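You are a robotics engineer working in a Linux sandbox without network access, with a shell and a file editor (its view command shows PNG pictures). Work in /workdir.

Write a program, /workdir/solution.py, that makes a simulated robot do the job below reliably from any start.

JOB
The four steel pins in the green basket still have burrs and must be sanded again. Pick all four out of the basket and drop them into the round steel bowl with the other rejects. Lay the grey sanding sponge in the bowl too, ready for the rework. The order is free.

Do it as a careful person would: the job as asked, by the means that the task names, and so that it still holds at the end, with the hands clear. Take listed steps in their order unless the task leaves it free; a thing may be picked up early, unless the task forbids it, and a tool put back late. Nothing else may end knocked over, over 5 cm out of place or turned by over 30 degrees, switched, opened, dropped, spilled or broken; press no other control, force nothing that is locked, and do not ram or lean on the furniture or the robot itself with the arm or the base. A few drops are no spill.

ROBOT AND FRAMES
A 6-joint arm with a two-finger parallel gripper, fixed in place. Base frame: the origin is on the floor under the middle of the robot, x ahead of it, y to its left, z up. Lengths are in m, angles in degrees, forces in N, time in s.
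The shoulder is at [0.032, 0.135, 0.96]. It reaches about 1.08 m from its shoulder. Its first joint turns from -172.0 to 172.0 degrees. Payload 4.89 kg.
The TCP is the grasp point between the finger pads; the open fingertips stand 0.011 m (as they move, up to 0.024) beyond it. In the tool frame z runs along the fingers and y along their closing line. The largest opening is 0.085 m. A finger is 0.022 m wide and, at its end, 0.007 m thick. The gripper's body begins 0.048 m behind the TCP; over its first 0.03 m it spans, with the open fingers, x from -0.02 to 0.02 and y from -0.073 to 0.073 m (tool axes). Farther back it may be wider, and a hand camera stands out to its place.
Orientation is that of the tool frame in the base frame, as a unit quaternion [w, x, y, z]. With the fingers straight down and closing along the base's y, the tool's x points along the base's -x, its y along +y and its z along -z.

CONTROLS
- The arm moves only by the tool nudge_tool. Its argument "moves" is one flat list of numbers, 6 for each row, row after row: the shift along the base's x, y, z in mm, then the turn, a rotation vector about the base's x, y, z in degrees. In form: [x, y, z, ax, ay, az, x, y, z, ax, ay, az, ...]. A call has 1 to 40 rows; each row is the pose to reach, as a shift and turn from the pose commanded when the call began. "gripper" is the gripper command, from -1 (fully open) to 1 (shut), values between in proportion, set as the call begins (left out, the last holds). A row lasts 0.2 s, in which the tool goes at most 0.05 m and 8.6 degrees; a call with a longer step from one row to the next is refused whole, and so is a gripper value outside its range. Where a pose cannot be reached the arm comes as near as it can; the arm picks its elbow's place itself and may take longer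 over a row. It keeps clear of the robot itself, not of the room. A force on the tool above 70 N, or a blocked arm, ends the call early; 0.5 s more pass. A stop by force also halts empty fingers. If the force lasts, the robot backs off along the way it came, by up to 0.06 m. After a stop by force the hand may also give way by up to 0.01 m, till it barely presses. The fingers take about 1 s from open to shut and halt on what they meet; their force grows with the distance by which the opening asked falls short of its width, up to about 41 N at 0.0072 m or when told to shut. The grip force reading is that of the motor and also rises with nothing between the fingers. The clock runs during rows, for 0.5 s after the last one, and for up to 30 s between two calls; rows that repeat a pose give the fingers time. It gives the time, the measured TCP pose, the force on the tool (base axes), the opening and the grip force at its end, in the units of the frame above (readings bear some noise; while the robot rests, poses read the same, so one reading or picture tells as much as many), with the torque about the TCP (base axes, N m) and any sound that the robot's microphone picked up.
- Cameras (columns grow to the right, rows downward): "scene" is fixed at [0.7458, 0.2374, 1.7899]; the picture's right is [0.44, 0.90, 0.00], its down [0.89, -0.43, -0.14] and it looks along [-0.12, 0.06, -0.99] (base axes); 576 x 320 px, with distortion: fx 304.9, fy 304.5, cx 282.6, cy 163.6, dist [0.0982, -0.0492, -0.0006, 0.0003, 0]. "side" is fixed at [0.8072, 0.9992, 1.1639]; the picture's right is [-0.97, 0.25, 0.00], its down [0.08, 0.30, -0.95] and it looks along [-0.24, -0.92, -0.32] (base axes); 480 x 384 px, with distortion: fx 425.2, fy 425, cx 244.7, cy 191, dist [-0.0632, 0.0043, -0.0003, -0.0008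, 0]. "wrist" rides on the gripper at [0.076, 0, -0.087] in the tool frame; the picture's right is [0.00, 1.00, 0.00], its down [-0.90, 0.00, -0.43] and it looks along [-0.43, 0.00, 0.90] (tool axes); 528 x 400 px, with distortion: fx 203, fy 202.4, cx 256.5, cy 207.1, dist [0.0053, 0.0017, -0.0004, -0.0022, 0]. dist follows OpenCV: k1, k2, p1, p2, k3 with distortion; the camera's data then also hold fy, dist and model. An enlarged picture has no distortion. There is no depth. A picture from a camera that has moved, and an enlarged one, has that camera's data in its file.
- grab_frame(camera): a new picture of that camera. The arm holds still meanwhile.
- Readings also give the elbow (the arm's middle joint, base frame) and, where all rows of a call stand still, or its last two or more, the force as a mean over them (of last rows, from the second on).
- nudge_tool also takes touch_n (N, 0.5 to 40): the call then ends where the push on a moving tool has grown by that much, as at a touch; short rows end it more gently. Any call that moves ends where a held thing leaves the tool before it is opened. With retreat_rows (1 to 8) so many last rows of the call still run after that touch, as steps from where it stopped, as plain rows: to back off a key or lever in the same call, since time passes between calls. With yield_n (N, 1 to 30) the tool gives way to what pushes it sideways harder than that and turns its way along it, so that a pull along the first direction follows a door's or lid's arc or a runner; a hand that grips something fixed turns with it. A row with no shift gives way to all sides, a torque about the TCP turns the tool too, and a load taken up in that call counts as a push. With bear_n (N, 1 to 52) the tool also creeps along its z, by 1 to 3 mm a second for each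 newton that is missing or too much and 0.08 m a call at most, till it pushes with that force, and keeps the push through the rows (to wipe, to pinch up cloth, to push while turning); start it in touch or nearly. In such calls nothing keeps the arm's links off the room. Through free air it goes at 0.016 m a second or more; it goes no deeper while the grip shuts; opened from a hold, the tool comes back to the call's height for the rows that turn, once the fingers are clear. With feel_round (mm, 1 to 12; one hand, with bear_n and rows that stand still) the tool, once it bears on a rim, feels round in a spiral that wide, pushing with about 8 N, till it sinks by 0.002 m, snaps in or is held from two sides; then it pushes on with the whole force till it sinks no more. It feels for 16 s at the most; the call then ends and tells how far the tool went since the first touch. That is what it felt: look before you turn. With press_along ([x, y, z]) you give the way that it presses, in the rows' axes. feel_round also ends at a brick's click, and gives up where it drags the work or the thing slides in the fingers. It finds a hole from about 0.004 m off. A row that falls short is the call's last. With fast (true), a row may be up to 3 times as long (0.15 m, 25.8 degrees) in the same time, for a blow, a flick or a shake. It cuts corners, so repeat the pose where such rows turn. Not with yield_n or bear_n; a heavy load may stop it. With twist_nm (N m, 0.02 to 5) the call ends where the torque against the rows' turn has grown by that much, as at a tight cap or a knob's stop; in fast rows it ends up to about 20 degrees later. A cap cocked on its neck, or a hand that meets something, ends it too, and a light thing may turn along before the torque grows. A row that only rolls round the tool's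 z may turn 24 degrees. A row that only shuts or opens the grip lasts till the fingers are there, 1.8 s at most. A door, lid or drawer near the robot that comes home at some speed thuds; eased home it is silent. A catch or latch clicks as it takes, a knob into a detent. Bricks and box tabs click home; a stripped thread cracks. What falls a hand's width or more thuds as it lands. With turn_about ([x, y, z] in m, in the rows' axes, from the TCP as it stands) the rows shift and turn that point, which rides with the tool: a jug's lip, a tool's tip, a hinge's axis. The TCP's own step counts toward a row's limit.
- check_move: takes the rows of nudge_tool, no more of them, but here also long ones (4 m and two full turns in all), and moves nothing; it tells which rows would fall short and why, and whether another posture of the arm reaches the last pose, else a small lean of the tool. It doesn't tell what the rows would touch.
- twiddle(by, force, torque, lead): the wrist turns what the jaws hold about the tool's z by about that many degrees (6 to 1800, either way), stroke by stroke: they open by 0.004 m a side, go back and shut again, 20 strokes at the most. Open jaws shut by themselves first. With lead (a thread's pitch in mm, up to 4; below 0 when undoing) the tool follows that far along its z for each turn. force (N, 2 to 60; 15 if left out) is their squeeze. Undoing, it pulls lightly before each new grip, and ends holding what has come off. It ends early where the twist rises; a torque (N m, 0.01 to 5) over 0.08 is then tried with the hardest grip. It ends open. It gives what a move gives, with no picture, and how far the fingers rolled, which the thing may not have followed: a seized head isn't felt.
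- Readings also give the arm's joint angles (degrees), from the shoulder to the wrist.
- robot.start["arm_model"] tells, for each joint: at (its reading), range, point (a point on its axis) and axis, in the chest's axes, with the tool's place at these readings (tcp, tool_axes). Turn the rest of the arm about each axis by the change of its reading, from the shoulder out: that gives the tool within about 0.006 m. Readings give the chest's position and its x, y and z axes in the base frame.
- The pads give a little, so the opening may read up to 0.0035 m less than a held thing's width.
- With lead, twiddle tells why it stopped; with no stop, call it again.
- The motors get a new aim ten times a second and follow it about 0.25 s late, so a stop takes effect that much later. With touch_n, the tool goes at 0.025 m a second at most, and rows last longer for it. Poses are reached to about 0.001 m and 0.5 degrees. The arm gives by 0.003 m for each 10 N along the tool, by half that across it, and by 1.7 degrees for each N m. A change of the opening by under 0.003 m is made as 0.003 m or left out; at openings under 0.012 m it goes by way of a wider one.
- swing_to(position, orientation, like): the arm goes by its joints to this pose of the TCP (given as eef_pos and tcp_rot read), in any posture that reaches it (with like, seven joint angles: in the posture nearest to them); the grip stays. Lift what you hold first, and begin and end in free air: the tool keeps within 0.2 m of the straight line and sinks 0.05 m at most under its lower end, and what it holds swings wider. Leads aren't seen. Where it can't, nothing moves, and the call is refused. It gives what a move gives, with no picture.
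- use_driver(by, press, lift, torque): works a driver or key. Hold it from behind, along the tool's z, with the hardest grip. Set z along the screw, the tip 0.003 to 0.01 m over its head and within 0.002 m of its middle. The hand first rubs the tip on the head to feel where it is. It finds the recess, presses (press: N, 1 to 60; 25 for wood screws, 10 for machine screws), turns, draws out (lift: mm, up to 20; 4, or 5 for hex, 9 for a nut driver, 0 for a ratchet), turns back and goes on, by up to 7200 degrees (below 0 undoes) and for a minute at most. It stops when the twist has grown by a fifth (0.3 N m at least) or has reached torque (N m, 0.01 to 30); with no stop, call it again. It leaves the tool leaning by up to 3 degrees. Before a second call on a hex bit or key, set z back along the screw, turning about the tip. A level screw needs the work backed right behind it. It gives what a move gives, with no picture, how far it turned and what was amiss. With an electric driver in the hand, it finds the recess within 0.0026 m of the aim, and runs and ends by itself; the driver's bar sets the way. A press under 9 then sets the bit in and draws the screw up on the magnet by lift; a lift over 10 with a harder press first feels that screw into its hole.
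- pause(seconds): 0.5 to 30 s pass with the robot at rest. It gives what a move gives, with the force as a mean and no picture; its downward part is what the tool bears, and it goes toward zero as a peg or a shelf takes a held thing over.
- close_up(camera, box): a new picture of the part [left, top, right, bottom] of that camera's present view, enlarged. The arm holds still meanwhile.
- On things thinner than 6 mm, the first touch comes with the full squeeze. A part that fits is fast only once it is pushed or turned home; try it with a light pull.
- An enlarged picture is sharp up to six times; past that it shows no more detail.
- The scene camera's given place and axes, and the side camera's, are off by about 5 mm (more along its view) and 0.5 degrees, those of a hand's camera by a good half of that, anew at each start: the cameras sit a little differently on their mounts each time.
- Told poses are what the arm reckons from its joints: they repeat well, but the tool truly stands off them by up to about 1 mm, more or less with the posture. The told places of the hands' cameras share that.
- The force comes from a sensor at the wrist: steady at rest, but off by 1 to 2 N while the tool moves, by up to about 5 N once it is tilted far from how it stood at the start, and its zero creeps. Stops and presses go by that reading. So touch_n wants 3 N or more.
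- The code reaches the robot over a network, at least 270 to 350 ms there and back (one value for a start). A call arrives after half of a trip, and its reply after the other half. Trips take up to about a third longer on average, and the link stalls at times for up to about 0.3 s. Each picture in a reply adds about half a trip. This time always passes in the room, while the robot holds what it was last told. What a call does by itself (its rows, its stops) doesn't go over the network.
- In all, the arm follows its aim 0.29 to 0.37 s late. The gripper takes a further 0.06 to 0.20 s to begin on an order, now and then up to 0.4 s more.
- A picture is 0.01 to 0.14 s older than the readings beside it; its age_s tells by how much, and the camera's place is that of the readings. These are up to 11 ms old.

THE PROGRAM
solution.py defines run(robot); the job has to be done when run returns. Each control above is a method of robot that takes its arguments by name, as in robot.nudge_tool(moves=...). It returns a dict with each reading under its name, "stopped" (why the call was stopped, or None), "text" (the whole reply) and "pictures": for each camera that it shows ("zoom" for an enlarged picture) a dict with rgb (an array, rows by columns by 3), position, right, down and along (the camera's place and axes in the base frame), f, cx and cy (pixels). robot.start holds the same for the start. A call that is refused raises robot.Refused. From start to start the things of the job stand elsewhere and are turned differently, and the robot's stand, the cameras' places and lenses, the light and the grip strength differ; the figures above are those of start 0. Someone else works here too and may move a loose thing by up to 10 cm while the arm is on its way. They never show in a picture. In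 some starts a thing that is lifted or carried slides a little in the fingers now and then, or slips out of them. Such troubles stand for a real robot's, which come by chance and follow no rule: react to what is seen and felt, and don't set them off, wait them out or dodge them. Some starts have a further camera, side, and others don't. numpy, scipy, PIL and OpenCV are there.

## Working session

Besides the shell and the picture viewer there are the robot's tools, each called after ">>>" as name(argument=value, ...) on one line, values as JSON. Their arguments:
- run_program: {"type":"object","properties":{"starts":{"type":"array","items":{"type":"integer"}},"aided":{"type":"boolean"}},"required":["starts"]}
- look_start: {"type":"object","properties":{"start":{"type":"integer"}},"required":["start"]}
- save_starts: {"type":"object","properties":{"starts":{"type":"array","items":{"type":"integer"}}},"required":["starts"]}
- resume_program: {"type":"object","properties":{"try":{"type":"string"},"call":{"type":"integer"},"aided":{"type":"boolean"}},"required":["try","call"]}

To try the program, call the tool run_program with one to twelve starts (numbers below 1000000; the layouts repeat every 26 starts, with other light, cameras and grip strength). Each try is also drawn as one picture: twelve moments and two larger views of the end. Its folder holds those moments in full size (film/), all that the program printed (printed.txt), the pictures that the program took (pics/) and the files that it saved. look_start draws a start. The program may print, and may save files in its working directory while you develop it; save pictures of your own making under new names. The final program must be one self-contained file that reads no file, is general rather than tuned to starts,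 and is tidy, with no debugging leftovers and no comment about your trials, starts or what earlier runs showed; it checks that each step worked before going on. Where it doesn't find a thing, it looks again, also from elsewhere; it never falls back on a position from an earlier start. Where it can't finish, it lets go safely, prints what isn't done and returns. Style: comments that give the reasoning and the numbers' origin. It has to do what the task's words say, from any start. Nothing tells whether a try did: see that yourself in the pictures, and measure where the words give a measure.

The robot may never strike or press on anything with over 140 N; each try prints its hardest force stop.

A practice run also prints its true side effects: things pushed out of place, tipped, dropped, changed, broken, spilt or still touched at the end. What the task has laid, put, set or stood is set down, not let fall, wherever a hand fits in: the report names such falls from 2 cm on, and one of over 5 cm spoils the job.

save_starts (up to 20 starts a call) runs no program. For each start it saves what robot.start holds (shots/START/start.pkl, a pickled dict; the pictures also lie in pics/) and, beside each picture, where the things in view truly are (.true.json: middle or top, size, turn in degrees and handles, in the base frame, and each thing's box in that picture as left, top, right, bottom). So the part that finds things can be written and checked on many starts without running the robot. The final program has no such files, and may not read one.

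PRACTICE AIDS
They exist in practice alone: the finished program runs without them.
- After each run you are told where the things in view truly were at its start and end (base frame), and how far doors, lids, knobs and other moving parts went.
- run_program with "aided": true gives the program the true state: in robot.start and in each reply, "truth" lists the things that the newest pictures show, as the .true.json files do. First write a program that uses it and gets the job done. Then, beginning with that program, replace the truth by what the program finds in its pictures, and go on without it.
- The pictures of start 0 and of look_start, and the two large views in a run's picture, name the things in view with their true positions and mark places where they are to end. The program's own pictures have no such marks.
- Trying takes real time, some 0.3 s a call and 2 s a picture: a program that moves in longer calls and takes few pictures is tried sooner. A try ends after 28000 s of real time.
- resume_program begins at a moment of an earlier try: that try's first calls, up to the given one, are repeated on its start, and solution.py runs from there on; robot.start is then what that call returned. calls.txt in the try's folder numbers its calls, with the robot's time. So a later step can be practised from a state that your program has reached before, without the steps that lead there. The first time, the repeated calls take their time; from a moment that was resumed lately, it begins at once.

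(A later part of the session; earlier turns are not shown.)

```bash
cd /workdir; cat dev/parts/a_view.py
```

```text
"""Move the four pins from the green basket, and then the sanding sponge, into the steel bowl.

The scene camera gives rough places and the hand's camera exact ones. Every thing is looked
at again just before the hand goes down to it, as someone may have moved it. The pins go
first, so that the sponge lies on them and covers none that would have to be checked.
Lengths are in m, angles in degrees, forces in N, all in the base frame unless noted.
"""
import itertools
from collections import namedtuple

import cv2
import numpy as np
from scipy import ndimage
from scipy.spatial.transform import Rotation

# --------------------------------------------------------------------------------------
# The things' own measures
# --------------------------------------------------------------------------------------
# Seen from above, each is a rectangle with round corners: half length, half width, corner
# radius, and the height of that outline over the thing's foot.
Shape = namedtuple("Shape", "name half_length half_width corner height")
BASKET = Shape("basket", 0.176, 0.114, 0.055, 0.070)
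BOWL = Shape("bowl", 0.078, 0.078, 0.078, 0.055)
SPONGE = Shape("sponge", 0.049, 0.034, 0.002, 0.025)
# Sections through their walls: (distance inside the outline, height over the foot).
WALLS = {BASKET: [(0, 0.066), (0.004, 0.073), (0.011, 0.073), (0.015, 0.066), (0.033, 0.010),
                  (0.040, 0.004)],
         BOWL: [(0, 0.055), (0.008, 0.058), (0.011, 0.040), (0.018, 0.022), (0.030, 0.008),
                (0.042, 0.002)]}
FLOOR = 0.003               # thickness of the basket's floor, and of the bowl's
RAIL_HEIGHT = 0.037         # the red rails on the bench
PIN_COUNT = 4
PIN_LENGTH = 0.032
PIN_SHANK = 0.0065          # diameter
PIN_AXIS = 0.0045           # height of a lying pin's middle; its 11 mm head props it up
USUAL_BENCH = 0.78          # a workbench's height; only scales the first search

# A thing as found: xy of its middle, yaw of its long side, z of its outline, and the share
# of the outline that the picture bears out.
Thing = namedtuple("Thing", "shape xy yaw z support")
Pin = namedtuple("Pin", "xy yaw score")


# --------------------------------------------------------------------------------------
# Geometry
# --------------------------------------------------------------------------------------
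def heading(yaw):
    return np.array([np.cos(np.radians(yaw)), np.sin(np.radians(yaw))])


def bearing(vector):
    return np.degrees(np.arctan2(vector[1], vector[0]))


def level_frame(yaw):
    """Rows: the level direction `yaw` and the one to its left."""
    return np.array([heading(yaw), heading(yaw + 90)])


def nearest_turn(yaw, to, period=180):
    """The angle nearest `to` that differs from `yaw` by whole periods."""
    return to + (yaw - to + period / 2) % period - period / 2


def apart(a, b):
    return float(np.linalg.norm(np.asarray(a)[:2] - np.asarray(b)[:2]))


def at_height(xy, z):
    xy = np.asarray(xy, float)
    return np.concatenate([xy, np.broadcast_to(z, xy.shape[:-1])[..., None]], -1)


def ramp(value, zero, one):
    return np.clip((value - zero) / (one - zero), 0, 1)


def outside_by(thing, xy):
    """Signed distance of points from a thing's outline, below 0 inside."""
    s = thing.shape
    q = np.abs((xy - thing.xy) @ level_frame(thing.yaw).T)
    q = q - [s.half_length - s.corner, s.half_width - s.corner]
    return np.linalg.norm(np.maximum(q, 0), axis=-1) + np.minimum(q.max(-1), 0) - s.corner


def outline(thing, count=120):
    """Points on a thing's outline and the outward normals there."""
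    s = thing.shape
    half = np.array([s.half_length, s.half_width])
    corners = half * [(1, 1), (-1, 1), (-1, -1), (1, -1), (1, 1)]
    run_up = np.cumsum([0, half[0], half[1], half[0], half[1]])
    along = (np.arange(count) + 0.5) / count * run_up[-1]
    box = np.stack([np.interp(along, run_up, corners[:, k]) for k in (0, 1)], -1)
    core = np.clip(box, s.corner - half, half - s.corner)
    normals = (box - core) / np.linalg.norm(box - core, axis=1, keepdims=True)
    frame = level_frame(thing.yaw)
    return thing.xy + (core + s.corner * normals) @ frame, normals @ frame


# --------------------------------------------------------------------------------------
# Pictures
# --------------------------------------------------------------------------------------
def colour_ratio(rgb):
    """(G - R) / (G + R); the 10 keeps the grain of dark parts from counting as colour."""
    return (rgb[..., 1] - rgb[..., 0]) / (rgb[..., 1] + rgb[..., 0] + 10)


def colour_cast(pic):
    """What the colour ratio reads on grey, of which a whole picture holds plenty."""
    rgb = cv2.GaussianBlur(np.asarray(pic["rgb"], np.float32), (0, 0), 1.5)
    ratio = colour_ratio(rgb)[(rgb[..., 1] > 50) & (rgb[..., 1] < 240)]
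    cast = -0.02
    for window in (0.08, 0.05, 0.05):
        grey = ratio[np.abs(ratio - cast) < window]
        cast = float(np.median(grey)) if grey.size else cast
    return cast


class View:
    """A picture with its camera. `blind` marks the pixels that the hand hides."""

    def __init__(self, pic, cast, shift=(0, 0, 0)):
        self.pic, self.cast = pic, cast
        self.pos = np.array(pic["position"], float) + shift
        self.axes = np.array([pic["right"], pic["down"], pic["along"]], float)
        self.rgb = cv2.GaussianBlur(np.asarray(pic["rgb"], np.float32), (0, 0), 0.7)
        self.blind = np.zeros(self.rgb.shape[:2], np.uint8)
        # About 0 on steel and sponge, over 0.1 on bench and basket, under -0.1 on the red rails.
        self.green = colour_ratio(self.rgb) - cast
        self.green[self.rgb[..., 2] > 1.1 * self.rgb[..., 1] + 10] = 0     # blue isn't green
        self.light = np.log(self.rgb.mean(-1) + 10)

    def project(self, points):
        p = self.pic
        q = (np.asarray(points, float) - self.pos) @ self.axes.T
        depth = np.maximum(q[..., 2], 1e-3)
        x, y = q[..., 0] / depth, q[..., 1] / depth
        if p.get("dist") is not None:
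            k1, k2, p1, p2, k3 = p["dist"]
            rr = np.minimum(x * x + y * y, 2.0)     # farther out the polynomial folds back
            k = 1 + rr * (k1 + rr * (k2 + rr * k3))
            x, y = (x * k + 2 * p1 * x * y + p2 * (rr + 2 * x * x),
                    y * k + 2 * p2 * x * y + p1 * (rr + 2 * y * y))
        return np.stack([p["cx"] + p["f"] * x, p["cy"] + p.get("fy", p["f"]) * y], -1)

    def pixel_size(self, point):
        return max((np.asarray(point) - self.pos) @ self.axes[2], 0.05) / self.pic["f"]

    def sample(self, image, xy, z):
        """An image's values at a 2-D array of level points, and which of them are in sight."""
        uv = np.clip(self.project(at_height(xy, z)), -1e4, 1e4).astype(np.float32)
        seen = cv2.remap(255 - self.blind, uv, None, cv2.INTER_LINEAR) > 250
        return cv2.remap(np.asarray(image, np.float32), uv, None, cv2.INTER_LINEAR), seen

    def hide(self, corners):
        hull = cv2.convexHull(np.clip(self.project(corners), -2e4, 2e4).astype(np.int32))
        cv2.fillConvexPoly(self.blind, hull, 255)


def grid(centre, half, cell):
    """Level points round `centre`: x grows with the column, y with the row."""
    steps = np.arange(-round(half / cell), round(half / cell) + 1) * cell
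    return np.dstack(np.meshgrid(steps, steps)) + np.asarray(centre)[:2]


def mean_under(kernel, image, seen, least=0.5):
    """The mean of the seen cells under a kernel; NaN where under `least` of it is seen."""
    kernel = (kernel / kernel.sum()).astype(np.float32)
    weight, total = (cv2.filter2D(layer.astype(np.float32), -1, kernel,
                                  borderType=cv2.BORDER_CONSTANT)
                     for layer in (seen, image * seen))
    return np.where(weight >= least, total / np.maximum(weight, 1e-6), np.nan)


# --------------------------------------------------------------------------------------
# Finding basket, bowl and sponge
# --------------------------------------------------------------------------------------
def likeness(view, shape):
    """An image from 0 to about 1: how much each pixel looks like a part of that thing."""
    grey = ramp(np.abs(view.green), 0.10, 0.04)
    if shape is BOWL:
        return grey
    if shape is BASKET:
        # The bench is green too, but has a third of the pale basket's red.
        return ramp(view.green, 0.04, 0.10) * view.rgb[..., 0] / 150
    # The sponge is plain mid grey, unlike heaps of pins, white slips and black phones.
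    rough = cv2.morphologyEx(view.light, cv2.MORPH_GRADIENT, np.ones((3, 3)))
    level = view.rgb.mean(-1)
    return grey * ramp(rough, 0.16, 0.06) * ramp(level, 40, 60) * ramp(level, 215, 185)


def contrast(thing, xy, mean):
    """How much more a thing's inside looks like it than a band round it does. `mean` averages
    the likeness under a mask over the points xy. The blurred outline itself is left out."""
    d = outside_by(thing, xy) / thing.shape.half_width
    margin = 0.2 if thing.shape is SPONGE else 0.03
    inside = (d < -margin) * (0.3 + (d > -0.2 - margin))
    return mean(inside) - mean((d > 0.03) & (d < 0.2 + margin))


def rough_places(view, shape, centre, half, z, count=5):
    """The few places within `half` of `centre` where the thing's contrast is highest."""
    cell = shape.half_width / 12
    xy = grid(centre, half + shape.half_length, cell)
    like, seen = view.sample(likeness(view, shape), xy, z)
    near = grid((0, 0), np.hypot(shape.half_length, shape.half_width) + 5 * cell, cell)
    yaws = [0] if shape is BOWL else np.arange(0, 180, 7.5)
    scores = np.nan_to_num([contrast(Thing(shape, np.zeros(2), yaw, z, 0), near,
                                     lambda mask: mean_under(mask, like, seen, 0.35))
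                            for yaw in yaws], nan=-1)
    best = np.where(np.linalg.norm(xy - centre, axis=-1) <= half, scores.max(0), -1)
    places = []
    while len(places) < count and best.max() > 0.15:
        row, col = np.unravel_index(best.argmax(), best.shape)
        yaw = yaws[scores[:, row, col].argmax()]
        places.append((best[row, col], Thing(shape, xy[row, col], yaw, z, 0)))
        best[np.linalg.norm(xy - xy[row, col], axis=-1) < shape.half_width / 2] = -1
    return places


def edge_offsets(view, thing, reach, pixel):
    """For each outline point: how far out the picture's edge lies, whether there is a clear
    edge, and whether the point is in sight."""
    points, normals = outline(thing)
    out = np.arange(-reach - 2 * pixel, reach + 2.1 * pixel, pixel / 2)
    xy = points[:, None] + out[None, :, None] * normals[:, None]

    rgb, seen = view.sample(view.rgb, xy, thing.z)
    seen = seen.all(1)
    level = rgb.mean(-1)

    def rise(values):
        # Relative to the brightness there, and about the height of a step a few pixels wide.
        slope = ndimage.gaussian_filter1d(values, 2, axis=1, order=1)
        return 7 * slope / (level.mean(1, keepdims=True) + 10)

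    # Differences, unlike ratios, put a blurred edge where it is.
    colour = np.abs(rgb[..., 1] - rgb[..., 0] - view.cast * (rgb[..., 1] + rgb[..., 0]))
    if thing.shape is BASKET:
        step = rise(-rgb[..., 1])
    elif thing.shape is BOWL:
        # Brightness has edges all over the shiny rim; only its outer one turns green.
        step = rise(colour)
    else:
        # In the bowl the sponge differs from its ground by brightness alone.
        step = np.maximum(rise(colour), 0) + np.abs(rise(level)) / 2
    step, out = step[:, 3:-3], out[3:-3]
    peak = step.argmax(1)
    weights = np.maximum(step - 0.7 * step.max(1, keepdims=True), 0)
    weights *= np.abs(np.arange(len(out)) - peak[:, None]) <= 3
    offsets = weights @ out / np.maximum(weights.sum(1), 1e-9)
    if thing.shape is not BASKET:
        offsets -= pixel / 2        # pale things bleed about that far into the dark bench
    return offsets, seen & (step.max(1) > 0.07), seen


def fit_outline(view, thing, free_height=True):
    """Draw a roughly placed outline onto the picture's edges. As its true size is known,
    the size at which it shows gives its height."""
    pixel = view.pixel_size(at_height(thing.xy, thing.z))
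    close = max(0.001, 0.8 * pixel, thing.shape.half_width / 60)
    for reach in np.maximum(thing.shape.half_width * np.array([0.2, 0.12, 0.06, 0.04]), 2 * close):
        offsets, clear, seen = edge_offsets(view, thing, reach, pixel)
        points, normals = outline(thing)
        arm = points - thing.xy
        # How shift, turn (radians) and growth each move a point along its normal.
        moves = np.column_stack([normals, arm[:, 0] * normals[:, 1] - arm[:, 1] * normals[:, 0],
                                 (arm * normals).sum(1) * free_height])
        change = np.zeros(4)
        for spread in np.geomspace(reach, close / 2, 8):
            weights = clear / (1 + ((offsets - moves @ change) / spread) ** 2) ** 2
            normal = moves.T * weights @ moves + np.diag([1e-2, 1e-2, 1e-4, 1e-4])
            change = np.linalg.solve(normal, moves.T * weights @ offsets)
        on_outline = clear & (np.abs(offsets - moves @ change) < close)
        shown = at_height(thing.xy + change[:2], thing.z)
        place = view.pos + (shown - view.pos) / np.exp(change[3])
        thing = Thing(thing.shape, place[:2], thing.yaw + np.degrees(change[2]), place[2],
                      on_outline.sum() / max(seen.sum(), len(seen) / 2))
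    return thing


def plain_share(view, thing):
    """The share of a thing's inside that looks as it should."""
    xy = grid(thing.xy, thing.shape.half_length, thing.shape.half_width / 15)
    like, seen = view.sample(likeness(view, thing.shape), xy, thing.z)
    inside = seen & (outside_by(thing, xy) < -0.15 * thing.shape.half_width)
    return float((like[inside] > 0.3).mean()) if inside.any() else 0.0


def find(view, shape, centre, half, z):
    """The thing of that shape within `half` of `centre`, its outline about at height z; or None."""
    found = []
    for score, place in rough_places(view, shape, np.asarray(centre), half, z):
        thing = fit_outline(view, place)
        if (thing.support > 0.5 and plain_share(view, thing) > 0.75
                and abs(thing.z - z) < 0.12 * (view.pos[2] - z)):
            found.append((score * thing.support, thing))
    return max(found, key=lambda f: f[0])[1] if found else None


# --------------------------------------------------------------------------------------
# Finding pins
# --------------------------------------------------------------------------------------
PIN_CELL = 0.0006


def steel_map(view, xy, z):
    """How far each cell's colour has gone from its green ground (0) to steel (1)."""
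    green, seen = view.sample(view.green, xy, z)
    green = cv2.GaussianBlur(green, (0, 0), 0.0005 / PIN_CELL)
    # A median over 35 mm passes over pins and follows the lamps' glare.
    coded = np.where(seen, ramp(green, -0.1, 0.7) * 255, 128).astype(np.uint8)
    ground = cv2.medianBlur(coded, int(0.035 / PIN_CELL) | 1) / 255 * 0.8 - 0.1
    ground = np.clip(ground, 0.08, 0.25)
    return ramp(green / ground, 0.85, 0.35) * ramp(green, -0.14, -0.07), seen


def pin_coordinates(xy, centre, yaw):
    return np.moveaxis(np.abs((xy - centre) @ level_frame(yaw).T), -1, 0)


def find_pins(view, centre, half, z, allowed=None):
    """Pins lying at height z near `centre`, best first. `allowed` maps points to a mask."""
    xy = grid(centre, half + PIN_LENGTH, PIN_CELL)
    steel, seen = steel_map(view, xy, z)
    if allowed is not None:
        seen &= allowed(xy)
    # The search runs on every second cell, the fine fit on all.
    coarse, coarse_seen, coarse_xy = steel[::2, ::2], seen[::2, ::2], xy[::2, ::2]
    near = grid((0, 0), 0.024, 2 * PIN_CELL)
    yaws = np.arange(0, 180, 7.5)
    scores = []
    for yaw in yaws:
        along, across = pin_coordinates(near, 0, yaw)
        # A pin's sides mirror the green, so only a 4 mm core shows as steel.
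        core = (along < 0.0145) & (across < 0.002)
        around = (along < 0.022) & (across < 0.009) & ((along > 0.018) | (across > 0.005))
        scores.append(mean_under(core, coarse, coarse_seen, 0.8)
                      - mean_under(around, coarse, coarse_seen, 0.4))
    scores = np.nan_to_num(np.array(scores), nan=-1)
    best = scores.max(0)
    pins = []
    free = np.ones(steel.shape, bool)
    while best.max() > 0.3 and len(pins) < 200:
        row, col = np.unravel_index(best.argmax(), best.shape)
        score, best[row, col] = best[row, col], -1
        window = np.s_[max(2 * row - 50, 0):2 * row + 51, max(2 * col - 50, 0):2 * col + 51]
        pin = Pin(coarse_xy[row, col], yaws[scores[:, row, col].argmax()], float(score))
        pin, own = centre_pin(pin, xy[window], steel[window] * seen[window])
        along, across = pin_coordinates(xy[window], pin.xy, pin.yaw)
        body = (along < 0.017) & (across < 0.004)
        # A bar that runs mostly over pins already found is a ghost of those.
        if free[window][own].mean() > 0.7 and apart(pin.xy, centre) < half:
            pins.append(pin)
            free[window][body] = False
        best[row, col] = -1
        best[window[0].start // 2:row + 26, window[1].start // 2:col + 26][body[::2, ::2]] = -1
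    return pins


def centre_pin(pin, xy, steel):
    """Refine a pin by the moments of the steel along it; also returns the cells used."""
    for _ in range(4):
        along, across = pin_coordinates(xy, pin.xy, pin.yaw)
        own = (along < 0.0175) & (across < 0.0035)
        weights = steel[own] + 1e-6
        spread = np.cov(xy[own].T, aweights=weights)
        pin = Pin(np.average(xy[own], 0, weights), bearing(np.linalg.eigh(spread)[1][:, 1]),
                  pin.score)
    return pin, own
```

```bash
cd /workdir; cat dev/parts/b_job.py; cat dev/parts/z_log.py; cat dev/build.sh
```

```text
# --------------------------------------------------------------------------------------
# The hand and how it may take hold
# --------------------------------------------------------------------------------------
WIDEST = 0.085
CAMERA = np.array([0.076, 0.0, -0.087])     # in the tool frame
FINGERS_DOWN = Rotation.from_quat([0, 1, 0, 0])
UPRIGHT = (0.0, 0.0)
AMPLE = 0.003               # a gap that covers the errors of sight and of the arm

# The TCP's place; the yaw toward which the hand's camera looks (the fingers close across
# it); and a level rotation vector that then leans the whole hand.
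Pose = namedtuple("Pose", "xyz yaw lean")
# `cost` is how much gap we would give up to avoid that grasp; `width` is the span gripped.
Grasp = namedtuple("Grasp", "cost pose opening width")


def leaning(lean):
    return Rotation.from_rotvec([*lean, 0], degrees=True)


def lean_toward(yaw, angle):
    """The lean that points the fingers `angle` off the vertical, toward `yaw`."""
    return tuple(angle * heading(yaw - 90))


def attitude(pose):
    return leaning(pose.lean) * Rotation.from_euler("z", pose.yaw, degrees=True) * FINGERS_DOWN


def advanced(pose, by):
    """The pose that far on along the fingers."""
    return pose._replace(xyz=pose.xyz + attitude(pose).apply([0, 0, by]))


def backed_to(pose, z):
    """The pose on the fingers' line that has the TCP at height z."""
    return advanced(pose, (z - pose.xyz[2]) / attitude(pose).apply([0, 0, 1])[2])


def between(a, b, share):
    return Pose(*(np.add(p, share * np.subtract(q, p)) for p, q in zip(a, b)))


def tip_reach(opening):
    """The fingertips swing out from 0.011 beyond the TCP when open to 0.024 when shut."""
    return 0.024 - 0.013 * (opening / WIDEST) ** 2


def hand_profile(opening):
    """Rows: distance back from the fingertips, half size along the tool's x and along its y.
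    In order: pads, their holders, knuckles, links, and the body with its camera."""
    half = opening / 2
    links = max(0.067, half + 0.032)
    return np.array([(0, 0.011, half + 0.007), (0.005, 0.011, half + 0.007),
                     (0.007, 0.011, half + 0.0135), (0.038, 0.012, half + 0.0135),
                     (0.047, 0.015, half + 0.031), (0.094, 0.020, links), (0.100, 0.100, links)])


def gap(grasp, obstacles):
    """About the least distance from the open hand to the points; below 0 if they collide.
    The hand only widens toward the wrist, so this also holds on its way in."""
    q = attitude(grasp.pose).inv().apply(obstacles - grasp.pose.xyz)
    back = tip_reach(grasp.opening) - q[:, 2]
    at, x, y = hand_profile(grasp.opening).T
    return np.max([np.abs(q[:, 0]) - np.interp(back, at, x),
                   np.abs(q[:, 1]) - np.interp(back, at, y), -back], axis=0).min(initial=1.0)


def hand_yaws(yaw, place):
    """(cost, yaw) for the two ways round. The wrist's range is centred on the line from the
    robot to the place, and ends 175 degrees off it."""
    middle = bearing(place)
    near = nearest_turn(yaw, middle)
    far = nearest_turn(near + 180, middle, 360)
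    return [(0.0, near)] + [(0.0005, far)] * int(abs(far - middle) < 150)


def pads_on_floor(yaw, lean, opening):
    """The TCP's offset from a lying pin's foot when the open fingers' lowest corner is on the
    floor and the part of the pads at the pin's height is centred on it."""
    turn = attitude(Pose(None, yaw, lean))
    tip = tip_reach(opening)
    corners = itertools.product((-0.011, 0.011), (-opening / 2 - 0.007, opening / 2 + 0.007), [tip])
    lowest = turn.apply(list(corners))[:, 2].min()
    pad = turn.apply(list(itertools.product(np.linspace(-0.011, 0.011, 23), [0],
                                            tip - np.linspace(0, 0.012, 13))))
    at_pin = np.abs(pad[:, 2] - lowest - PIN_AXIS) < 0.0015
    return -np.append(pad[at_pin, :2].mean(0), lowest)


def pin_grasps(pin, floor):
    """Ways to take a pin. Across the shank with the hand upright is surest. Beside a wall the
    hand must lean away or take the pin by its ends. It leans only about the closing line,
    which keeps both fingertips on the floor; the small outward lean just adds reach."""
    ways = ((0.0, 0, PIN_SHANK, (0.019, 0.014)), (0.003, 90, PIN_LENGTH, (0.044, 0.039)))
    for way_cost, turn, width, openings in ways:
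        for (yaw_cost, yaw), opening in itertools.product(hand_yaws(pin.yaw + turn, pin.xy), openings):
            leans = [(abs(angle) * 7e-5, lean_toward(yaw, angle))
                     for angle in (0, 15, -15, 30, -30, 45, -45)]
            play = (opening - width) / 2 - 0.003
            for lean_cost, lean in leans + [(0.003, lean_toward(bearing(pin.xy), 7))]:
                xyz = at_height(pin.xy, floor) + pads_on_floor(yaw, lean, opening)
                # Leaning pads meet the pin with a corner only, which must not miss its ends.
                slides = (0,) if turn and any(lean) else (0, 0.002, -0.002, 0.004, -0.004, 0.008, -0.008)
                for shift in itertools.product(slides, (0, play, -play)):
                    cost = (way_cost + yaw_cost + lean_cost + 0.15 * (openings[0] - opening)
                            + 0.25 * np.abs(shift).sum())
                    pose = Pose(xyz + at_height(shift @ level_frame(yaw), 0), yaw, lean)
                    yield Grasp(cost, pose, opening, width)


def sponge_grasps(sponge):
    """Ways to take the sponge. Only its width fits the hand. With the TCP 2 mm over its top the
    pads end 8 mm over its underside, clear of whatever it will be laid on."""
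    for (yaw_cost, yaw), angle, opening, along, across, up in itertools.product(
            hand_yaws(sponge.yaw, sponge.xy), (0, 6, 12), (WIDEST, 0.078),
            (0, 0.01, -0.01, 0.02, -0.02), (0, 0.003, -0.003), (0, 0.005)):
        cost = (yaw_cost + 2e-4 * angle + 0.1 * (WIDEST - opening + abs(along))
                + 0.3 * (abs(across) + up))
        xyz = at_height(sponge.xy + (along, across) @ level_frame(yaw), sponge.z + 0.002 + up)
        yield Grasp(cost, Pose(xyz, yaw, lean_toward(bearing(sponge.xy), angle)), opening,
                    2 * SPONGE.half_width)


def best_grasp(grasps, obstacles, in_reach=lambda pose: True):
    """(merit, grasp) with the best balance of gap and cost; grasp is None if none is in reach."""
    merit, best, reach = -np.inf, None, {}
    for grasp in sorted(grasps, key=lambda g: g.cost):
        if AMPLE - grasp.cost <= merit:
            break
        value = min(gap(grasp, obstacles), AMPLE) - grasp.cost
        if value > merit:
            key = grasp.pose.yaw, grasp.pose.lean
            if key not in reach:
                reach[key] = in_reach(grasp.pose)
            if reach[key]:
                merit, best = value, grasp
    return merit, best


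def wall_points(thing):
    """Points about 3 mm apart on the wall of the basket or the bowl."""
    points, normals = outline(thing, 360)
    corners = np.array(WALLS[thing.shape])
    section = np.concatenate([np.linspace(a, b, int(apart(a, b) / 0.003) + 2)
                              for a, b in itertools.pairwise(corners)])
    foot = thing.z - thing.shape.height
    return np.concatenate([at_height(points - inset * normals, foot + height)
                           for inset, height in section])


def rail_points(view, centre, bench):
    """Points on top of the red rails. Only right over a rail do both the place of its top and
    that of its foot show red."""
    xy = grid(centre, 0.12, 0.003)
    red = [view.sample(view.green, xy, z)[0] < -0.12 for z in (bench + 0.005, bench + RAIL_HEIGHT)]
    return at_height(xy[ndimage.binary_opening(red[0] & red[1], np.ones((3, 3)))], bench + RAIL_HEIGHT)


def pin_points(pins, floor):
    """Points on the backs of lying pins; which end has the head isn't known."""
    shank = itertools.product(np.linspace(-0.016, 0.016, 9), (-0.003, 0.003))
    heads = itertools.product((-0.015, 0.015), (-0.005, 0.005))
    local = np.array([*shank, *heads])
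    return np.concatenate([np.zeros((0, 3))] + [
        at_height(pin.xy + local @ level_frame(pin.yaw), floor + 0.008) for pin in pins])


# --------------------------------------------------------------------------------------
# The arm and its cameras
# --------------------------------------------------------------------------------------
class Setback(Exception):
    """A step didn't work; its text says how."""


class Slip(Setback):
    """What was held has left the fingers."""


class Arm:
    def __init__(self, robot):
        self.robot = robot
        self.reading = robot.start
        self.casts = {name: colour_cast(pic) for name, pic in robot.start["pictures"].items()}
        self.camera_shift = np.zeros(3)     # true less told place of the hand's camera, tool frame

    @property
    def pose(self):
        xyz = np.array(self.reading["eef_pos"], float)
        turn = Rotation.from_quat(np.roll(self.reading["tcp_rot"], -1))
        fingers = turn.apply([0, 0, 1])
        lean = lean_toward(bearing(fingers), np.degrees(np.arccos(np.clip(-fingers[2], -1, 1))))
        yaw = bearing((leaning(lean).inv() * turn).apply([-1, 0, 0]))
        return Pose(xyz, nearest_turn(yaw, bearing(xyz), 360), lean)

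    @property
    def opening(self):
        return self.reading["opening"]

    def rows_to(self, goal, step):
        """Rows along the straight way, at most `step` and 8 degrees long, that start and end
        gently. The last is repeated, so the arm is at rest for a picture."""
        here = self.pose
        turn = abs(goal.yaw - here.yaw) + apart(goal.lean, here.lean)
        full = max(np.linalg.norm(goal.xyz - here.xyz) / step, turn / 8)
        count = int(np.ceil(full)) + 2
        pace = np.minimum(np.minimum(np.arange(count) + 1, count - np.arange(count)), 3)
        rows, last = [], np.zeros(3)
        for share in np.cumsum(pace) / pace.sum():
            pose = between(here, goal, share)
            vector = (attitude(pose) * attitude(here).inv()).as_rotvec(degrees=True)
            if np.linalg.norm(vector - last) > 180:     # past half a turn: keep the sense
                vector *= 1 - 360 / np.linalg.norm(vector)
            last = vector
            rows.append([*(1000 * (pose.xyz - here.xyz)), *vector])
        return np.array(rows + rows[-1:])

    def in_reach(self, goal):
        rows = self.rows_to(goal, 0.05)
        reply = self.robot.check_move(moves=rows[::-4][::-1].ravel().tolist())
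        return "fall short" not in reply["text"]

    def move(self, goal, step=0.04, **options):
        """Go straight to a pose. Returns whether something stopped the arm on the way."""
        rows = self.rows_to(goal, step)
        if len(rows) > 40:
            return (self.move(between(self.pose, goal, 0.5), step, **options)
                    or self.move(goal, step, **options))
        self.reading = self.robot.nudge_tool(moves=rows.ravel().tolist(), **options)
        if "left the tool" in (self.reading["stopped"] or ""):
            raise Slip("it slipped out of the fingers")
        return bool(self.reading["stopped"])

    def go(self, goal, step=0.04):
        """A move through free air, checked to have arrived."""
        for _ in range(2):
            if self.move(goal, step):
                raise Setback("the arm was stopped on its way")
            if np.linalg.norm(self.pose.xyz - goal.xyz) < 0.004:
                return
        raise Setback("the arm fell short of its goal")

    def feel(self, goal, slow=0.02):
        """Go to a pose, stopping at a touch; returns whether there was one. The last stretch is
        made at 10 mm/s with the least force that the sensor's noise allows."""
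        distance = np.linalg.norm(goal.xyz - self.pose.xyz)
        if distance > slow and self.move(between(goal, self.pose, slow / distance), 0.005, touch_n=5):
            return True
        return slow > 0 and self.move(goal, 0.002, touch_n=3)

    def grip(self, opening):
        command = float(np.clip(1 - 2 * opening / WIDEST, -1, 1))
        self.reading = self.robot.nudge_tool(moves=[0.0] * 6, gripper=command)

    def pause(self, seconds):
        self.reading = self.robot.pause(seconds=seconds)

    def hand_view(self, pic, held=()):
        """A picture of the hand's camera, its mount corrected and the hand blanked out, as are
        the corners `held` (tool frame)."""
        pose = self.pose
        turn = attitude(pose)
        view = View(pic, self.casts["wrist"], turn.apply(self.camera_shift))
        margin = 0.003 if self.camera_shift.any() else 0.008
        rings = [[(i * (x + margin), j * (y + margin), tip_reach(self.opening) + 0.002 - back)
                  for i in (-1, 1) for j in (-1, 1)] for back, x, y in hand_profile(self.opening)[:-1]]
        for corners in [a + b for a, b in itertools.pairwise(rings)] + [list(held)] * bool(len(held)):
            view.hide(pose.xyz + turn.apply(corners))
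        return view

    def picture(self, camera="wrist", held=()):
        pic = self.robot.grab_frame(camera=camera)["pictures"][camera]
        return self.hand_view(pic, held) if camera == "wrist" else View(pic, self.casts[camera])

    def close_up(self, whole, points):
        """The part of the hand's present picture `whole` that holds the points, enlarged."""
        uv = whole.project(points)
        size = np.array(whole.rgb.shape[1::-1])
        low = np.clip(uv.min(0), 0, size - 40)
        box = np.round([*low, *np.clip(uv.max(0), low + 40, size)]).astype(int)
        return self.hand_view(self.robot.close_up(camera="wrist", box=box.tolist())["pictures"]["zoom"])


# --------------------------------------------------------------------------------------
# The job
# --------------------------------------------------------------------------------------
TRAVEL = 0.118      # TCP over the bench: fingertips and pin pass 2 cm over the basket's rim
NEAR = 0.205        # camera over the thing for a close look: the TCP is then at travel height
FAR = 0.36          # the same for an overview; the fingertips stay over the 0.22 m tall bags
STRAY = 0.16        # search radius round a thing's last place: 0.1 for being moved, and a margin
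SLIM = 0.019        # opening at which the fingers hide least and are ready for a pin
SQUEEZE = 0.052     # opening for the 68 mm sponge: about 5 N, from which it springs back


def circle(centre, radius, z):
    return at_height(centre + radius * heading(np.arange(0, 360, 30)).T, z)


class Job:
    def __init__(self, robot):
        self.arm = Arm(robot)
        self.bench = USUAL_BENCH
        self.bench_felt = False
        self.things = {}            # the latest sight of each shape
        self.taken_at = None        # the grasp by which something is held
        self.watch = []             # the bench as it was before any pin was lifted
        self.bowl_before = None     # the bowl's inside before the pin now on its way
        self.pins_in = 0
        self.pins_fell_in = 0
        self.sponge_in = False

    # ---- moving ----
< truncated lines 315-454 >
...s."""
        bowl, basket = self.things[BOWL], self.things[BASKET]
        frame = level_frame(bearing(basket.xy - bowl.xy))
        for along in (0.24, 0.12, -0.02):
            self.hover(at_height(bowl.xy + along * frame[0], self.bench), FAR)
            whole = self.arm.picture()
            for tile in itertools.product((0.0, 0.19), (-0.095, 0.095)):
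                middle = bowl.xy + tile @ frame
                yield middle, self.arm.pose, self.arm.close_up(whole, circle(middle, 0.12, self.bench))

    def stray_pins(self):
        """Pins on the bench that weren't there at first. Rough pins lie about too and look the
        same, so each view is taken again from the same pose and compared."""
        z = self.bench + PIN_AXIS
        strays, at = [], None
        for middle, pose, before in self.watch:
            if at is None or apart(pose.xyz, at.xyz) > 0.01:
                self.travel(pose)
                at, whole = pose, self.arm.picture()
            view = self.arm.close_up(whole, circle(middle, 0.12, self.bench))
            for pin in find_pins(view, middle, 0.14, z):
                xy = grid(pin.xy, 0.03, PIN_CELL)
                along, across = pin_coordinates(xy, pin.xy, pin.yaw)
                core = (along < 0.014) & (across < 0.002)
                steel, seen = steel_map(before, xy, z)
                gain = (steel_map(view, xy, z)[0] - steel)[core].mean()
                if seen[core].all() and gain > 0.4:
                    strays.append(pin._replace(score=pin.score * gain))
        return sorted(strays, key=lambda pin: -pin.score)[:1]

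    def take_pin(self, pins, on_bench):
        floor = self.bench + (0 if on_bench else FLOOR)
        walls = wall_points(self.things[BASKET])

        def ease(pin):
            others = pin_points([p for p in pins if p is not pin], floor)
            upright = [g for g in pin_grasps(pin, floor) if g.cost < 0.001]
            near = walls[np.linalg.norm(walls[:, :2] - pin.xy, axis=1) < 0.1]
            return best_grasp(upright, np.concatenate([near, others]))[0]

        wanted = max(pins, key=ease)
        z = floor + PIN_AXIS
        self.hover(at_height(wanted.xy, z), NEAR, wanted.yaw)
        whole = self.arm.picture()
        pins = find_pins(self.arm.close_up(whole, circle(wanted.xy, 0.055, z)), wanted.xy, 0.05, z)
        pin = min(pins, key=lambda p: apart(p.xy, wanted.xy), default=None)
        if pin is None or apart(pin.xy, wanted.xy) > 0.008:
            raise Setback("the pin is no longer where it was seen")
        obstacles = np.concatenate([self.obstacles(whole, pin.xy),
                                    pin_points([p for p in pins if p is not pin], floor)])
        grasp = best_grasp(pin_grasps(pin, floor), obstacles, self.arm.in_reach)[1]
        if grasp is None:
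            raise Setback("the pin is out of the arm's reach")

        # The pads must reach under the shank's middle, so they feel for the floor. Until it has
        # been felt once, its height is known to 12 mm; after that, a stop 3.5 mm high is a
        # finger on something else.
        doubt = 0.0035 if self.bench_felt else 0.014
        self.approach(grasp)
        touched = self.arm.feel(advanced(grasp.pose, doubt), 2 * doubt + 0.004)
        error = self.arm.pose.xyz[2] - grasp.pose.xyz[2]
        if error > doubt:
            raise Setback("a finger met something above the pin")
        lift = 0.0008 * touched + tip_reach(grasp.width) - tip_reach(grasp.opening)
        self.arm.move(self.arm.pose._replace(xyz=self.arm.pose.xyz + (0, 0, lift)))
        self.arm.grip(0)
        # The pads give by up to 3.5 mm; with the head between them they stay 4.5 mm wider.
        if not -0.004 < self.arm.opening - grasp.width < 0.005:
            self.arm.grip(grasp.opening)
            raise Setback("the fingers didn't close on one pin")
        self.taken_at = grasp._replace(pose=self.arm.pose)
        if touched and not self.bench_felt:
            self.learn_height(error)

    def approach(self, grasp):
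        self.travel(backed_to(grasp.pose, self.bench + TRAVEL))
        if abs(self.arm.opening - grasp.opening) > 0.002:
            self.arm.grip(grasp.opening)

    def over_bowl(self, yaw=None):
        xy = self.things[BOWL].xy
        return Pose(at_height(xy, self.bench + TRAVEL), bearing(xy) if yaw is None else yaw, UPRIGHT)

    def carry_to_bowl(self, yaw=None, held=()):
        """Go over the bowl and see, past what is held, that it is still there."""
        for _ in range(4):
            self.travel(self.over_bowl(yaw))
            last = self.things[BOWL]
            bowl = find(self.arm.picture(held=held), BOWL, last.xy, STRAY, last.z)
            if bowl is None:
                self.locate(BOWL)
            elif apart(bowl.xy, last.xy) > 0.005:
                self.things[BOWL] = bowl._replace(z=last.z)
            else:
                return
        raise Setback("the bowl isn't where it was seen")

    def bowl_changed(self):
        """Whether the bowl's floor looks different from the last time, seen from the same pose."""
        self.travel(self.over_bowl())
        xy, z = self.things[BOWL].xy, self.bench + FLOOR + PIN_AXIS
        view = self.arm.close_up(self.arm.picture(), circle(xy, 0.055, z))
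        before, self.bowl_before = self.bowl_before, (view, xy)
        if before is None:
            return False
        cells = grid((0, 0), 0.05, 0.001)
        (new, seen), (old, seen_too) = (v.sample(cv2.GaussianBlur(v.light, (0, 0), 2), cells + at, z)
                                        for v, at in (self.bowl_before, before))
        inside = seen & seen_too & (np.linalg.norm(cells, axis=-1) < 0.05)
        change = (new - old)[inside]
        # A pin covers about 200 mm2, a quarter of which changes clearly on any ground.
        area = (np.abs(change - np.median(change)) > 0.25).sum()
        print("bowl change", area)
        return area > 50

    def drop_pin(self):
        try:
            self.carry_to_bowl()
            # With the fingertips 2 cm over the bowl's floor they clear two layers of pins, and
            # the pin is far too low to bounce out.
            low = backed_to(self.arm.pose, self.bench + FLOOR + 0.02 + tip_reach(self.arm.opening))
            self.arm.feel(low, 0)
            if self.arm.pose.xyz[2] - low.xyz[2] > 0.015:
                raise Setback("the hand met something over the bowl")
            if self.arm.opening < self.taken_at.width / 2:
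                raise Slip("the fingers are empty")
        except Slip:
            self.let_go()
            self.pins_fell_in += self.bowl_changed()
            raise
        self.arm.grip(max(self.taken_at.opening, SLIM))
        self.taken_at = None
        if not self.bowl_changed():
            raise Setback("no new pin shows in the bowl")
        self.pins_in += 1

    def move_pins(self):
        self.locate(BASKET)
        self.watch = list(self.bench_views())
        self.bowl_changed()
        empty_looks = 0
        for _ in range(4 * PIN_COUNT):
            try:
                pins, on_bench = self.pins_in_basket(), False
                if not pins and self.pins_in < PIN_COUNT:
                    pins, on_bench = self.stray_pins(), True
                if pins:
                    self.take_pin(pins, on_bench)
                    self.drop_pin()
                elif self.pins_in + self.pins_fell_in >= PIN_COUNT or empty_looks:
                    return
                else:
                    empty_looks += 1
            except Setback as setback:
                print(f"pin: {setback}")
                self.let_go()

    # ---- sponge ----

    def take_sponge(self):
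        sponge = self.things[SPONGE]
        whole = self.arm.picture()
        grasp = best_grasp(sponge_grasps(sponge), self.obstacles(whole, sponge.xy), self.arm.in_reach)[1]
        if grasp is None:
            raise Setback("the sponge is out of the arm's reach")
        self.approach(grasp)
        again = find(self.arm.picture(), SPONGE, sponge.xy, 0.03, sponge.z)
        if not again or apart(again.xy, sponge.xy) > 0.007:
            raise Setback("the sponge is no longer where it was seen")
        if self.arm.feel(grasp.pose, 0) and self.arm.pose.xyz[2] - grasp.pose.xyz[2] > 0.006:
            raise Setback("a finger met something beside the sponge")
        self.arm.grip(SQUEEZE)
        if self.arm.reading["gripper_force"] < 1.5:
            self.arm.grip(grasp.opening)
            raise Setback("the fingers closed on nothing")
        self.taken_at = grasp._replace(pose=self.arm.pose)
        return attitude(self.arm.pose).inv().apply(at_height(sponge.xy, sponge.z) - self.arm.pose.xyz)

    def lay_sponge(self, top):
        """`top` is the middle of the sponge's top in the tool frame."""
        box = top + list(itertools.product((-0.058, 0.058), (-0.04, 0.04), (-0.004, 0.03)))
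        self.carry_to_bowl(self.arm.pose.yaw, box)
        here = self.arm.pose
        xyz = at_height(self.things[BOWL].xy, self.bench + FLOOR + SPONGE.height)
        low = here._replace(xyz=xyz - attitude(here).apply(top))
        self.arm.go(backed_to(low, here.xyz[2]))
        # Its corners meet the bowl's wall, or its underside the pins, about 2 cm over the floor.
        self.arm.feel(low, 0.04)
        if self.arm.pose.xyz[2] - low.xyz[2] > 0.045:
            raise Setback("the sponge met the bowl's rim")
        self.arm.grip(0.078)
        self.taken_at = None
        self.things[SPONGE] = self.things[SPONGE]._replace(xy=xyz[:2])

    def move_sponge(self):
        for attempts_left in range(6, -1, -1):
            try:
                self.rise()
                self.locate(SPONGE)
                sponge, bowl = self.things[SPONGE], self.things[BOWL]
                if apart(sponge.xy, bowl.xy) < 0.1:
                    bowl = find(self.arm.picture(), BOWL, bowl.xy, STRAY, bowl.z) or bowl
                    print("sponge", apart(sponge.xy, bowl.xy), sponge.z - bowl.z, sponge.support)
                    # Farther off the middle, or higher, it would be hanging on the rim.
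                    self.sponge_in = apart(sponge.xy, bowl.xy) < 0.022 and sponge.z < bowl.z + 0.008
                if self.sponge_in or not attempts_left:
                    return
                self.lay_sponge(self.take_sponge())
            except Setback as setback:
                print(f"sponge: {setback}")
                self.let_go()

    # ---- the whole ----

    def holding(self):
        return (self.taken_at is not None and self.arm.opening > 0.003
                and self.arm.reading["gripper_force"] > 1.5)

    def let_go(self):
        """Empty the hand: what it still holds goes back, by feel, to where it was taken."""
        if self.taken_at is None:
            return
        grasp = self.taken_at
        self.arm.pause(1.5)     # lets a fallen thing come to rest, and the fingers close up
        try:
            if self.holding():
                self.travel(backed_to(grasp.pose, self.bench + TRAVEL))
                self.arm.feel(grasp.pose)
        except Setback as setback:
            print(f"putting it back: {setback}")
        self.arm.grip(max(grasp.opening, SLIM))
        self.taken_at = None

    def prepare(self):
        self.first_look()
        self.arm.grip(SLIM)
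        self.calibrate()

    def withdraw(self):
        self.let_go()
        self.rise()
        here = self.arm.pose
        self.arm.move(Pose(at_height(0.6 * heading(bearing(here.xyz)), self.bench + 0.3),
                           here.yaw, UPRIGHT))


WORKSPACE = np.array([0.5, 0.15]), 0.8      # middle and radius of what lies in the arm's reach


def run(robot):
    job = Job(robot)
    try:
        job.prepare()
        job.move_pins()
        job.move_sponge()
    except (Setback, robot.Refused) as reason:
        print(f"giving up: {reason}")
    try:
        job.withdraw()
    except (Setback, robot.Refused) as reason:
        print(f"withdrawing: {reason}")
    missing = PIN_COUNT - job.pins_in - job.pins_fell_in
    if missing > 0:
        print(f"not done: {missing} of the {PIN_COUNT} pins didn't reach the bowl")
    if not job.sponge_in:
        print("not done: the sponge isn't in the bowl")
    if missing <= 0 and job.sponge_in:
        print("done: the pins and the sponge are in the bowl")


# ===== dev logging =====
import pickle as _pk, builtins as _b, time as _t
_F = open('notes.txt', 'w'); _LOG = []
def note(*a): _F.write(' '.join(map(str, a)) + '\n'); _F.flush()
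def print(*a):
    note('PRINT', *a)
    if not str(a[0]).startswith(('bowl change', 'sponge ')) and a[0] != 'sponge': _b.print(*a)
np.set_printoptions(precision=4, suppress=True, linewidth=200)
class Spy:
    def __init__(s, r): s.r = r; s.start = r.start; s.Refused = r.Refused; s.n = 0; s.hook = None
    def __getattr__(s, k):
        f = getattr(s.r, k)
        def call(**kw):
            r = s.hook(s, k, kw) if s.hook else None
            if r is None: r = f(**kw)
            s.n += 1
            if k == 'nudge_tool':
                note(s.n, r['clock'], len(kw['moves']) // 6, {a: b for a, b in kw.items() if a != 'moves'}, r['eef_pos'], r['wrist_force'], r['opening'], r['gripper_force'], (r['stopped'] or '')[:70], [l for l in r['text'].split('\n') if 'ound' in l and 'allow' not in l or 'heard' in l])
            return r
        return call
def _wrap(cls, name, show):
    f = getattr(cls, name) if cls else globals()[name]
    def g(*a, **k):
        r = f(*a, **k); note('  ', name, show(a, r)); return r
    setattr(cls, name, g) if cls else globals().__setitem__(name, g)
_wrap(None, 'find', lambda a, r: (a[1].name, r and (r.xy, round(r.yaw), round(r.z, 4), round(r.support, 2))))
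_wrap(None, 'find_pins', lambda a, r: ' '.join(f'{p.xy}{p.yaw:.0f}/{p.score:.2f}' for p in r[:6]) + f' n={len(r)}')
_wrap(None, 'best_grasp', lambda a, r: len(a) > 2 and r[1] and (round(r[0], 4), round(r[1].cost, 4), r[1].pose.xyz, round(r[1].pose.yaw), np.array(r[1].pose.lean), r[1].opening))
_wrap(Job, 'calibrate', lambda a, r: (a[0].arm.camera_shift, a[0].bench, a[0].things[BOWL].xy))
_wrap(Job, 'learn_height', lambda a, r: (a[1], a[0].bench))
_hv = Arm.hand_view
def _hv2(s, pic, held=()):
    v = _hv(s, pic, held)
    _LOG.append(dict(n=s.robot.n, pic={k: x for k, x in pic.items() if k != 'rgb'}, png=cv2.imencode('.png', pic['rgb'])[1], pos=v.pos.copy(), cast=v.cast, blind=cv2.imencode('.png', v.blind)[1], pose=tuple(s.pose), opening=s.opening))
    return v
Arm.hand_view = _hv2
_run = run
SETUP = None
def run(robot):
    spy = Spy(robot); t0 = _t.process_time()
    try:
        if SETUP: SETUP(spy)
        _run(spy)
    finally:
        note('CPU', _t.process_time() - t0); _pk.dump(_LOG, open('log.pkl', 'wb'))
#!/bin/bash
cd /workdir; cat dev/parts/a_view.py dev/parts/b_job.py > dev/sol.py; cp dev/sol.py solution.py
for f in "$@"; do cat dev/parts/$f.py >> solution.py; done; python3 -m py_compile solution.py; rm -rf __pycache__
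```

```bash
cd /workdir; sed -n 310,460p dev/parts/b_job.py
```

```text
        self.pins_in = 0
        self.pins_fell_in = 0
        self.sponge_in = False

    # ---- moving ----

    def rise(self):
        """Back out along the fingers, up to travel height."""
        here = self.arm.pose
        if here.xyz[2] < self.bench + TRAVEL - 0.008:
            self.arm.go(backed_to(here, self.bench + TRAVEL), 0.025)

    def travel(self, goal):
        self.rise()
        self.arm.go(goal, 0.03 if self.taken_at else 0.045)

    def hover(self, target, height, yaw=None):
        """Bring the camera `height` over a point. It sees from 20 degrees behind the vertical
        to the fingertips, 30 ahead, so the point is put 5 degrees ahead. Where the arm is too
        short for that, hand and camera swing about the point toward the robot."""
        outward = bearing(target)
        yaw = outward if yaw is None else nearest_turn(yaw, outward)
        offset = at_height((CAMERA[0] - height * np.tan(np.radians(5))) * heading(yaw),
                           height + CAMERA[2])
        for angle in range(0, 41, 8):
            lean = lean_toward(outward, angle)
            xyz = target + leaning(lean).apply(offset)
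            xyz[2] = max(xyz[2], self.bench + TRAVEL)
            if self.arm.in_reach(Pose(xyz, yaw, lean)):
                return self.travel(Pose(xyz, yaw, lean))
        raise Setback("a place is out of the arm's reach")

    # ---- finding ----

    def standing(self, shape, xy):
        return at_height(xy, self.bench + shape.height)

    def sight(self, shape, xy, yaw=None):
        """Look from straight above at a thing thought to be near xy, following it if it is
        elsewhere. Returns the enlarged view, or None if it isn't there."""
        height = 0.29 if shape is BASKET else NEAR      # so the basket's 0.23 m width fits in
        target = self.standing(shape, xy)
        for _ in range(3):
            self.hover(target, height, yaw)
            whole = self.arm.picture()
            thing = find(whole, shape, target[:2], STRAY, target[2])
            if thing is None:
                return None
            target, off = at_height(thing.xy, thing.z), apart(thing.xy, target)
            if shape is BASKET:
                # The picture is wide, not deep, so the basket should lie across it.
                askew = abs(nearest_turn(thing.yaw + 90 - self.arm.pose.yaw, 0))
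                yaw, off = thing.yaw + 90, off + 0.002 * askew
            if off < 0.03:
                break
        points, normals = outline(thing)
        view = self.arm.close_up(whole, at_height(points + 0.012 * normals, thing.z))
        finer = fit_outline(view, thing)
        self.things[shape] = finer if finer.support > 0.5 else thing
        return view

    def leads(self, shape):
        """Rough sightings to follow up: from above the last place, in the fixed cameras with the
        arm drawn back, and then from above places all over the reach."""
        z = self.bench + shape.height
        if shape in self.things:
            yield self.things[shape]
            self.hover(self.standing(shape, self.things[shape].xy), FAR)
            yield find(self.arm.picture(), shape, self.things[shape].xy, 0.35, z)
        for side in (40, -10):
            self.travel(Pose(at_height(0.42 * heading(side), self.bench + FAR), side, UPRIGHT))
            for camera in sorted(set(self.arm.casts) - {"wrist"}):
                yield find(self.arm.picture(camera), shape, *WORKSPACE, z)
        for radius, side in [(0.65, -20), (0.65, 25), (0.65, 70), (0.9, 50), (0.9, 20), (0.9, -10)]:
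            self.hover(self.standing(shape, radius * heading(side)), FAR)
            yield find(self.arm.picture(), shape, radius * heading(side), 0.35, z)

    def locate(self, shape):
        """Find a thing exactly; returns the enlarged view of it."""
        for lead in self.leads(shape):
            view = lead and self.sight(shape, lead.xy, lead.yaw + 90 if shape is BASKET else None)
            if view:
                return view
        raise Setback(f"the {shape.name} wasn't found")

    def first_look(self):
        pic = self.arm.robot.start["pictures"]["scene"]
        view = View(pic, self.arm.casts["scene"])
        for shape in (BASKET, BOWL, SPONGE):
            thing = find(view, shape, *WORKSPACE, self.bench + shape.height)
            if thing:
                self.things[shape] = thing
        if BASKET in self.things:       # the largest outline tells its distance best
            self.bench = self.things[BASKET].z - BASKET.height

    def calibrate(self):
        """The hand's camera sits some mm off its told place, as much as a pin is wide. That
        error turns with the hand and the bowl doesn't, so three looks at the bowl give it."""
        for _ in range(3):
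            self.locate(BOWL)
            self.bench = self.things[BOWL].z - BOWL.height
            terms, seen = [], []
            for turn in (0, -75, 75):
                bowl = self.things[BOWL]
                if self.sight(BOWL, bowl.xy, bearing(bowl.xy) + turn):
                    terms.append(np.hstack([np.eye(2), -attitude(self.arm.pose).as_matrix()[:2, :2]]))
                    seen.append(self.things[BOWL].xy)
            if len(seen) == 3:
                terms, seen = np.concatenate(terms), np.concatenate(seen)
                solved = np.linalg.lstsq(terms, seen, rcond=None)[0]
                if np.abs(terms @ solved - seen).max() < 0.0012:    # else it was moved meanwhile
                    self.arm.camera_shift[:2] += solved[2:]
                    self.things[BOWL] = self.things[BOWL]._replace(xy=solved[:2])
                    self.bench = self.things[BOWL].z - BOWL.height
                    return
        print("the hand's camera couldn't be calibrated; going on with its told place")

    def learn_height(self, error):
        """Heights so far came from the camera, whose own height no look can check. A touch
        has shown them to be `error` too low."""
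        self.bench += error
        self.arm.camera_shift[2] -= error
        self.things = {shape: t._replace(z=t.z + error) for shape, t in self.things.items()}
        for view in [v for _, _, v in self.watch] + [self.bowl_before[0]]:
            view.pos[2] += error
        self.bench_felt = True

    def obstacles(self, view, near):
        points = np.concatenate([wall_points(self.things[BASKET]), wall_points(self.things[BOWL]),
                                 rail_points(view, near, self.bench)])
        return points[np.linalg.norm(points[:, :2] - near, axis=1) < 0.16]

    # ---- pins ----

    def pins_in_basket(self):
        view = self.locate(BASKET)
        basket = self.things[BASKET]
        # On the walls the holes let the rails and other things show through.
        pins = find_pins(view, basket.xy, 0.17, self.bench + FLOOR + PIN_AXIS,
                         lambda xy: outside_by(basket, xy) < -0.02)
        return [pin for pin in pins if pin.score > 0.4]

    def bench_views(self):
        """Enlarged views of the bench round the way from basket to bowl, where a pin that slips
        would land: (middle, pose, view) each. The several places see under the rims."""
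        bowl, basket = self.things[BOWL], self.things[BASKET]
        frame = level_frame(bearing(basket.xy - bowl.xy))
        for along in (0.24, 0.12, -0.02):
            self.hover(at_height(bowl.xy + along * frame[0], self.bench), FAR)
            whole = self.arm.picture()
            for tile in itertools.product((0.0, 0.19), (-0.095, 0.095)):
```

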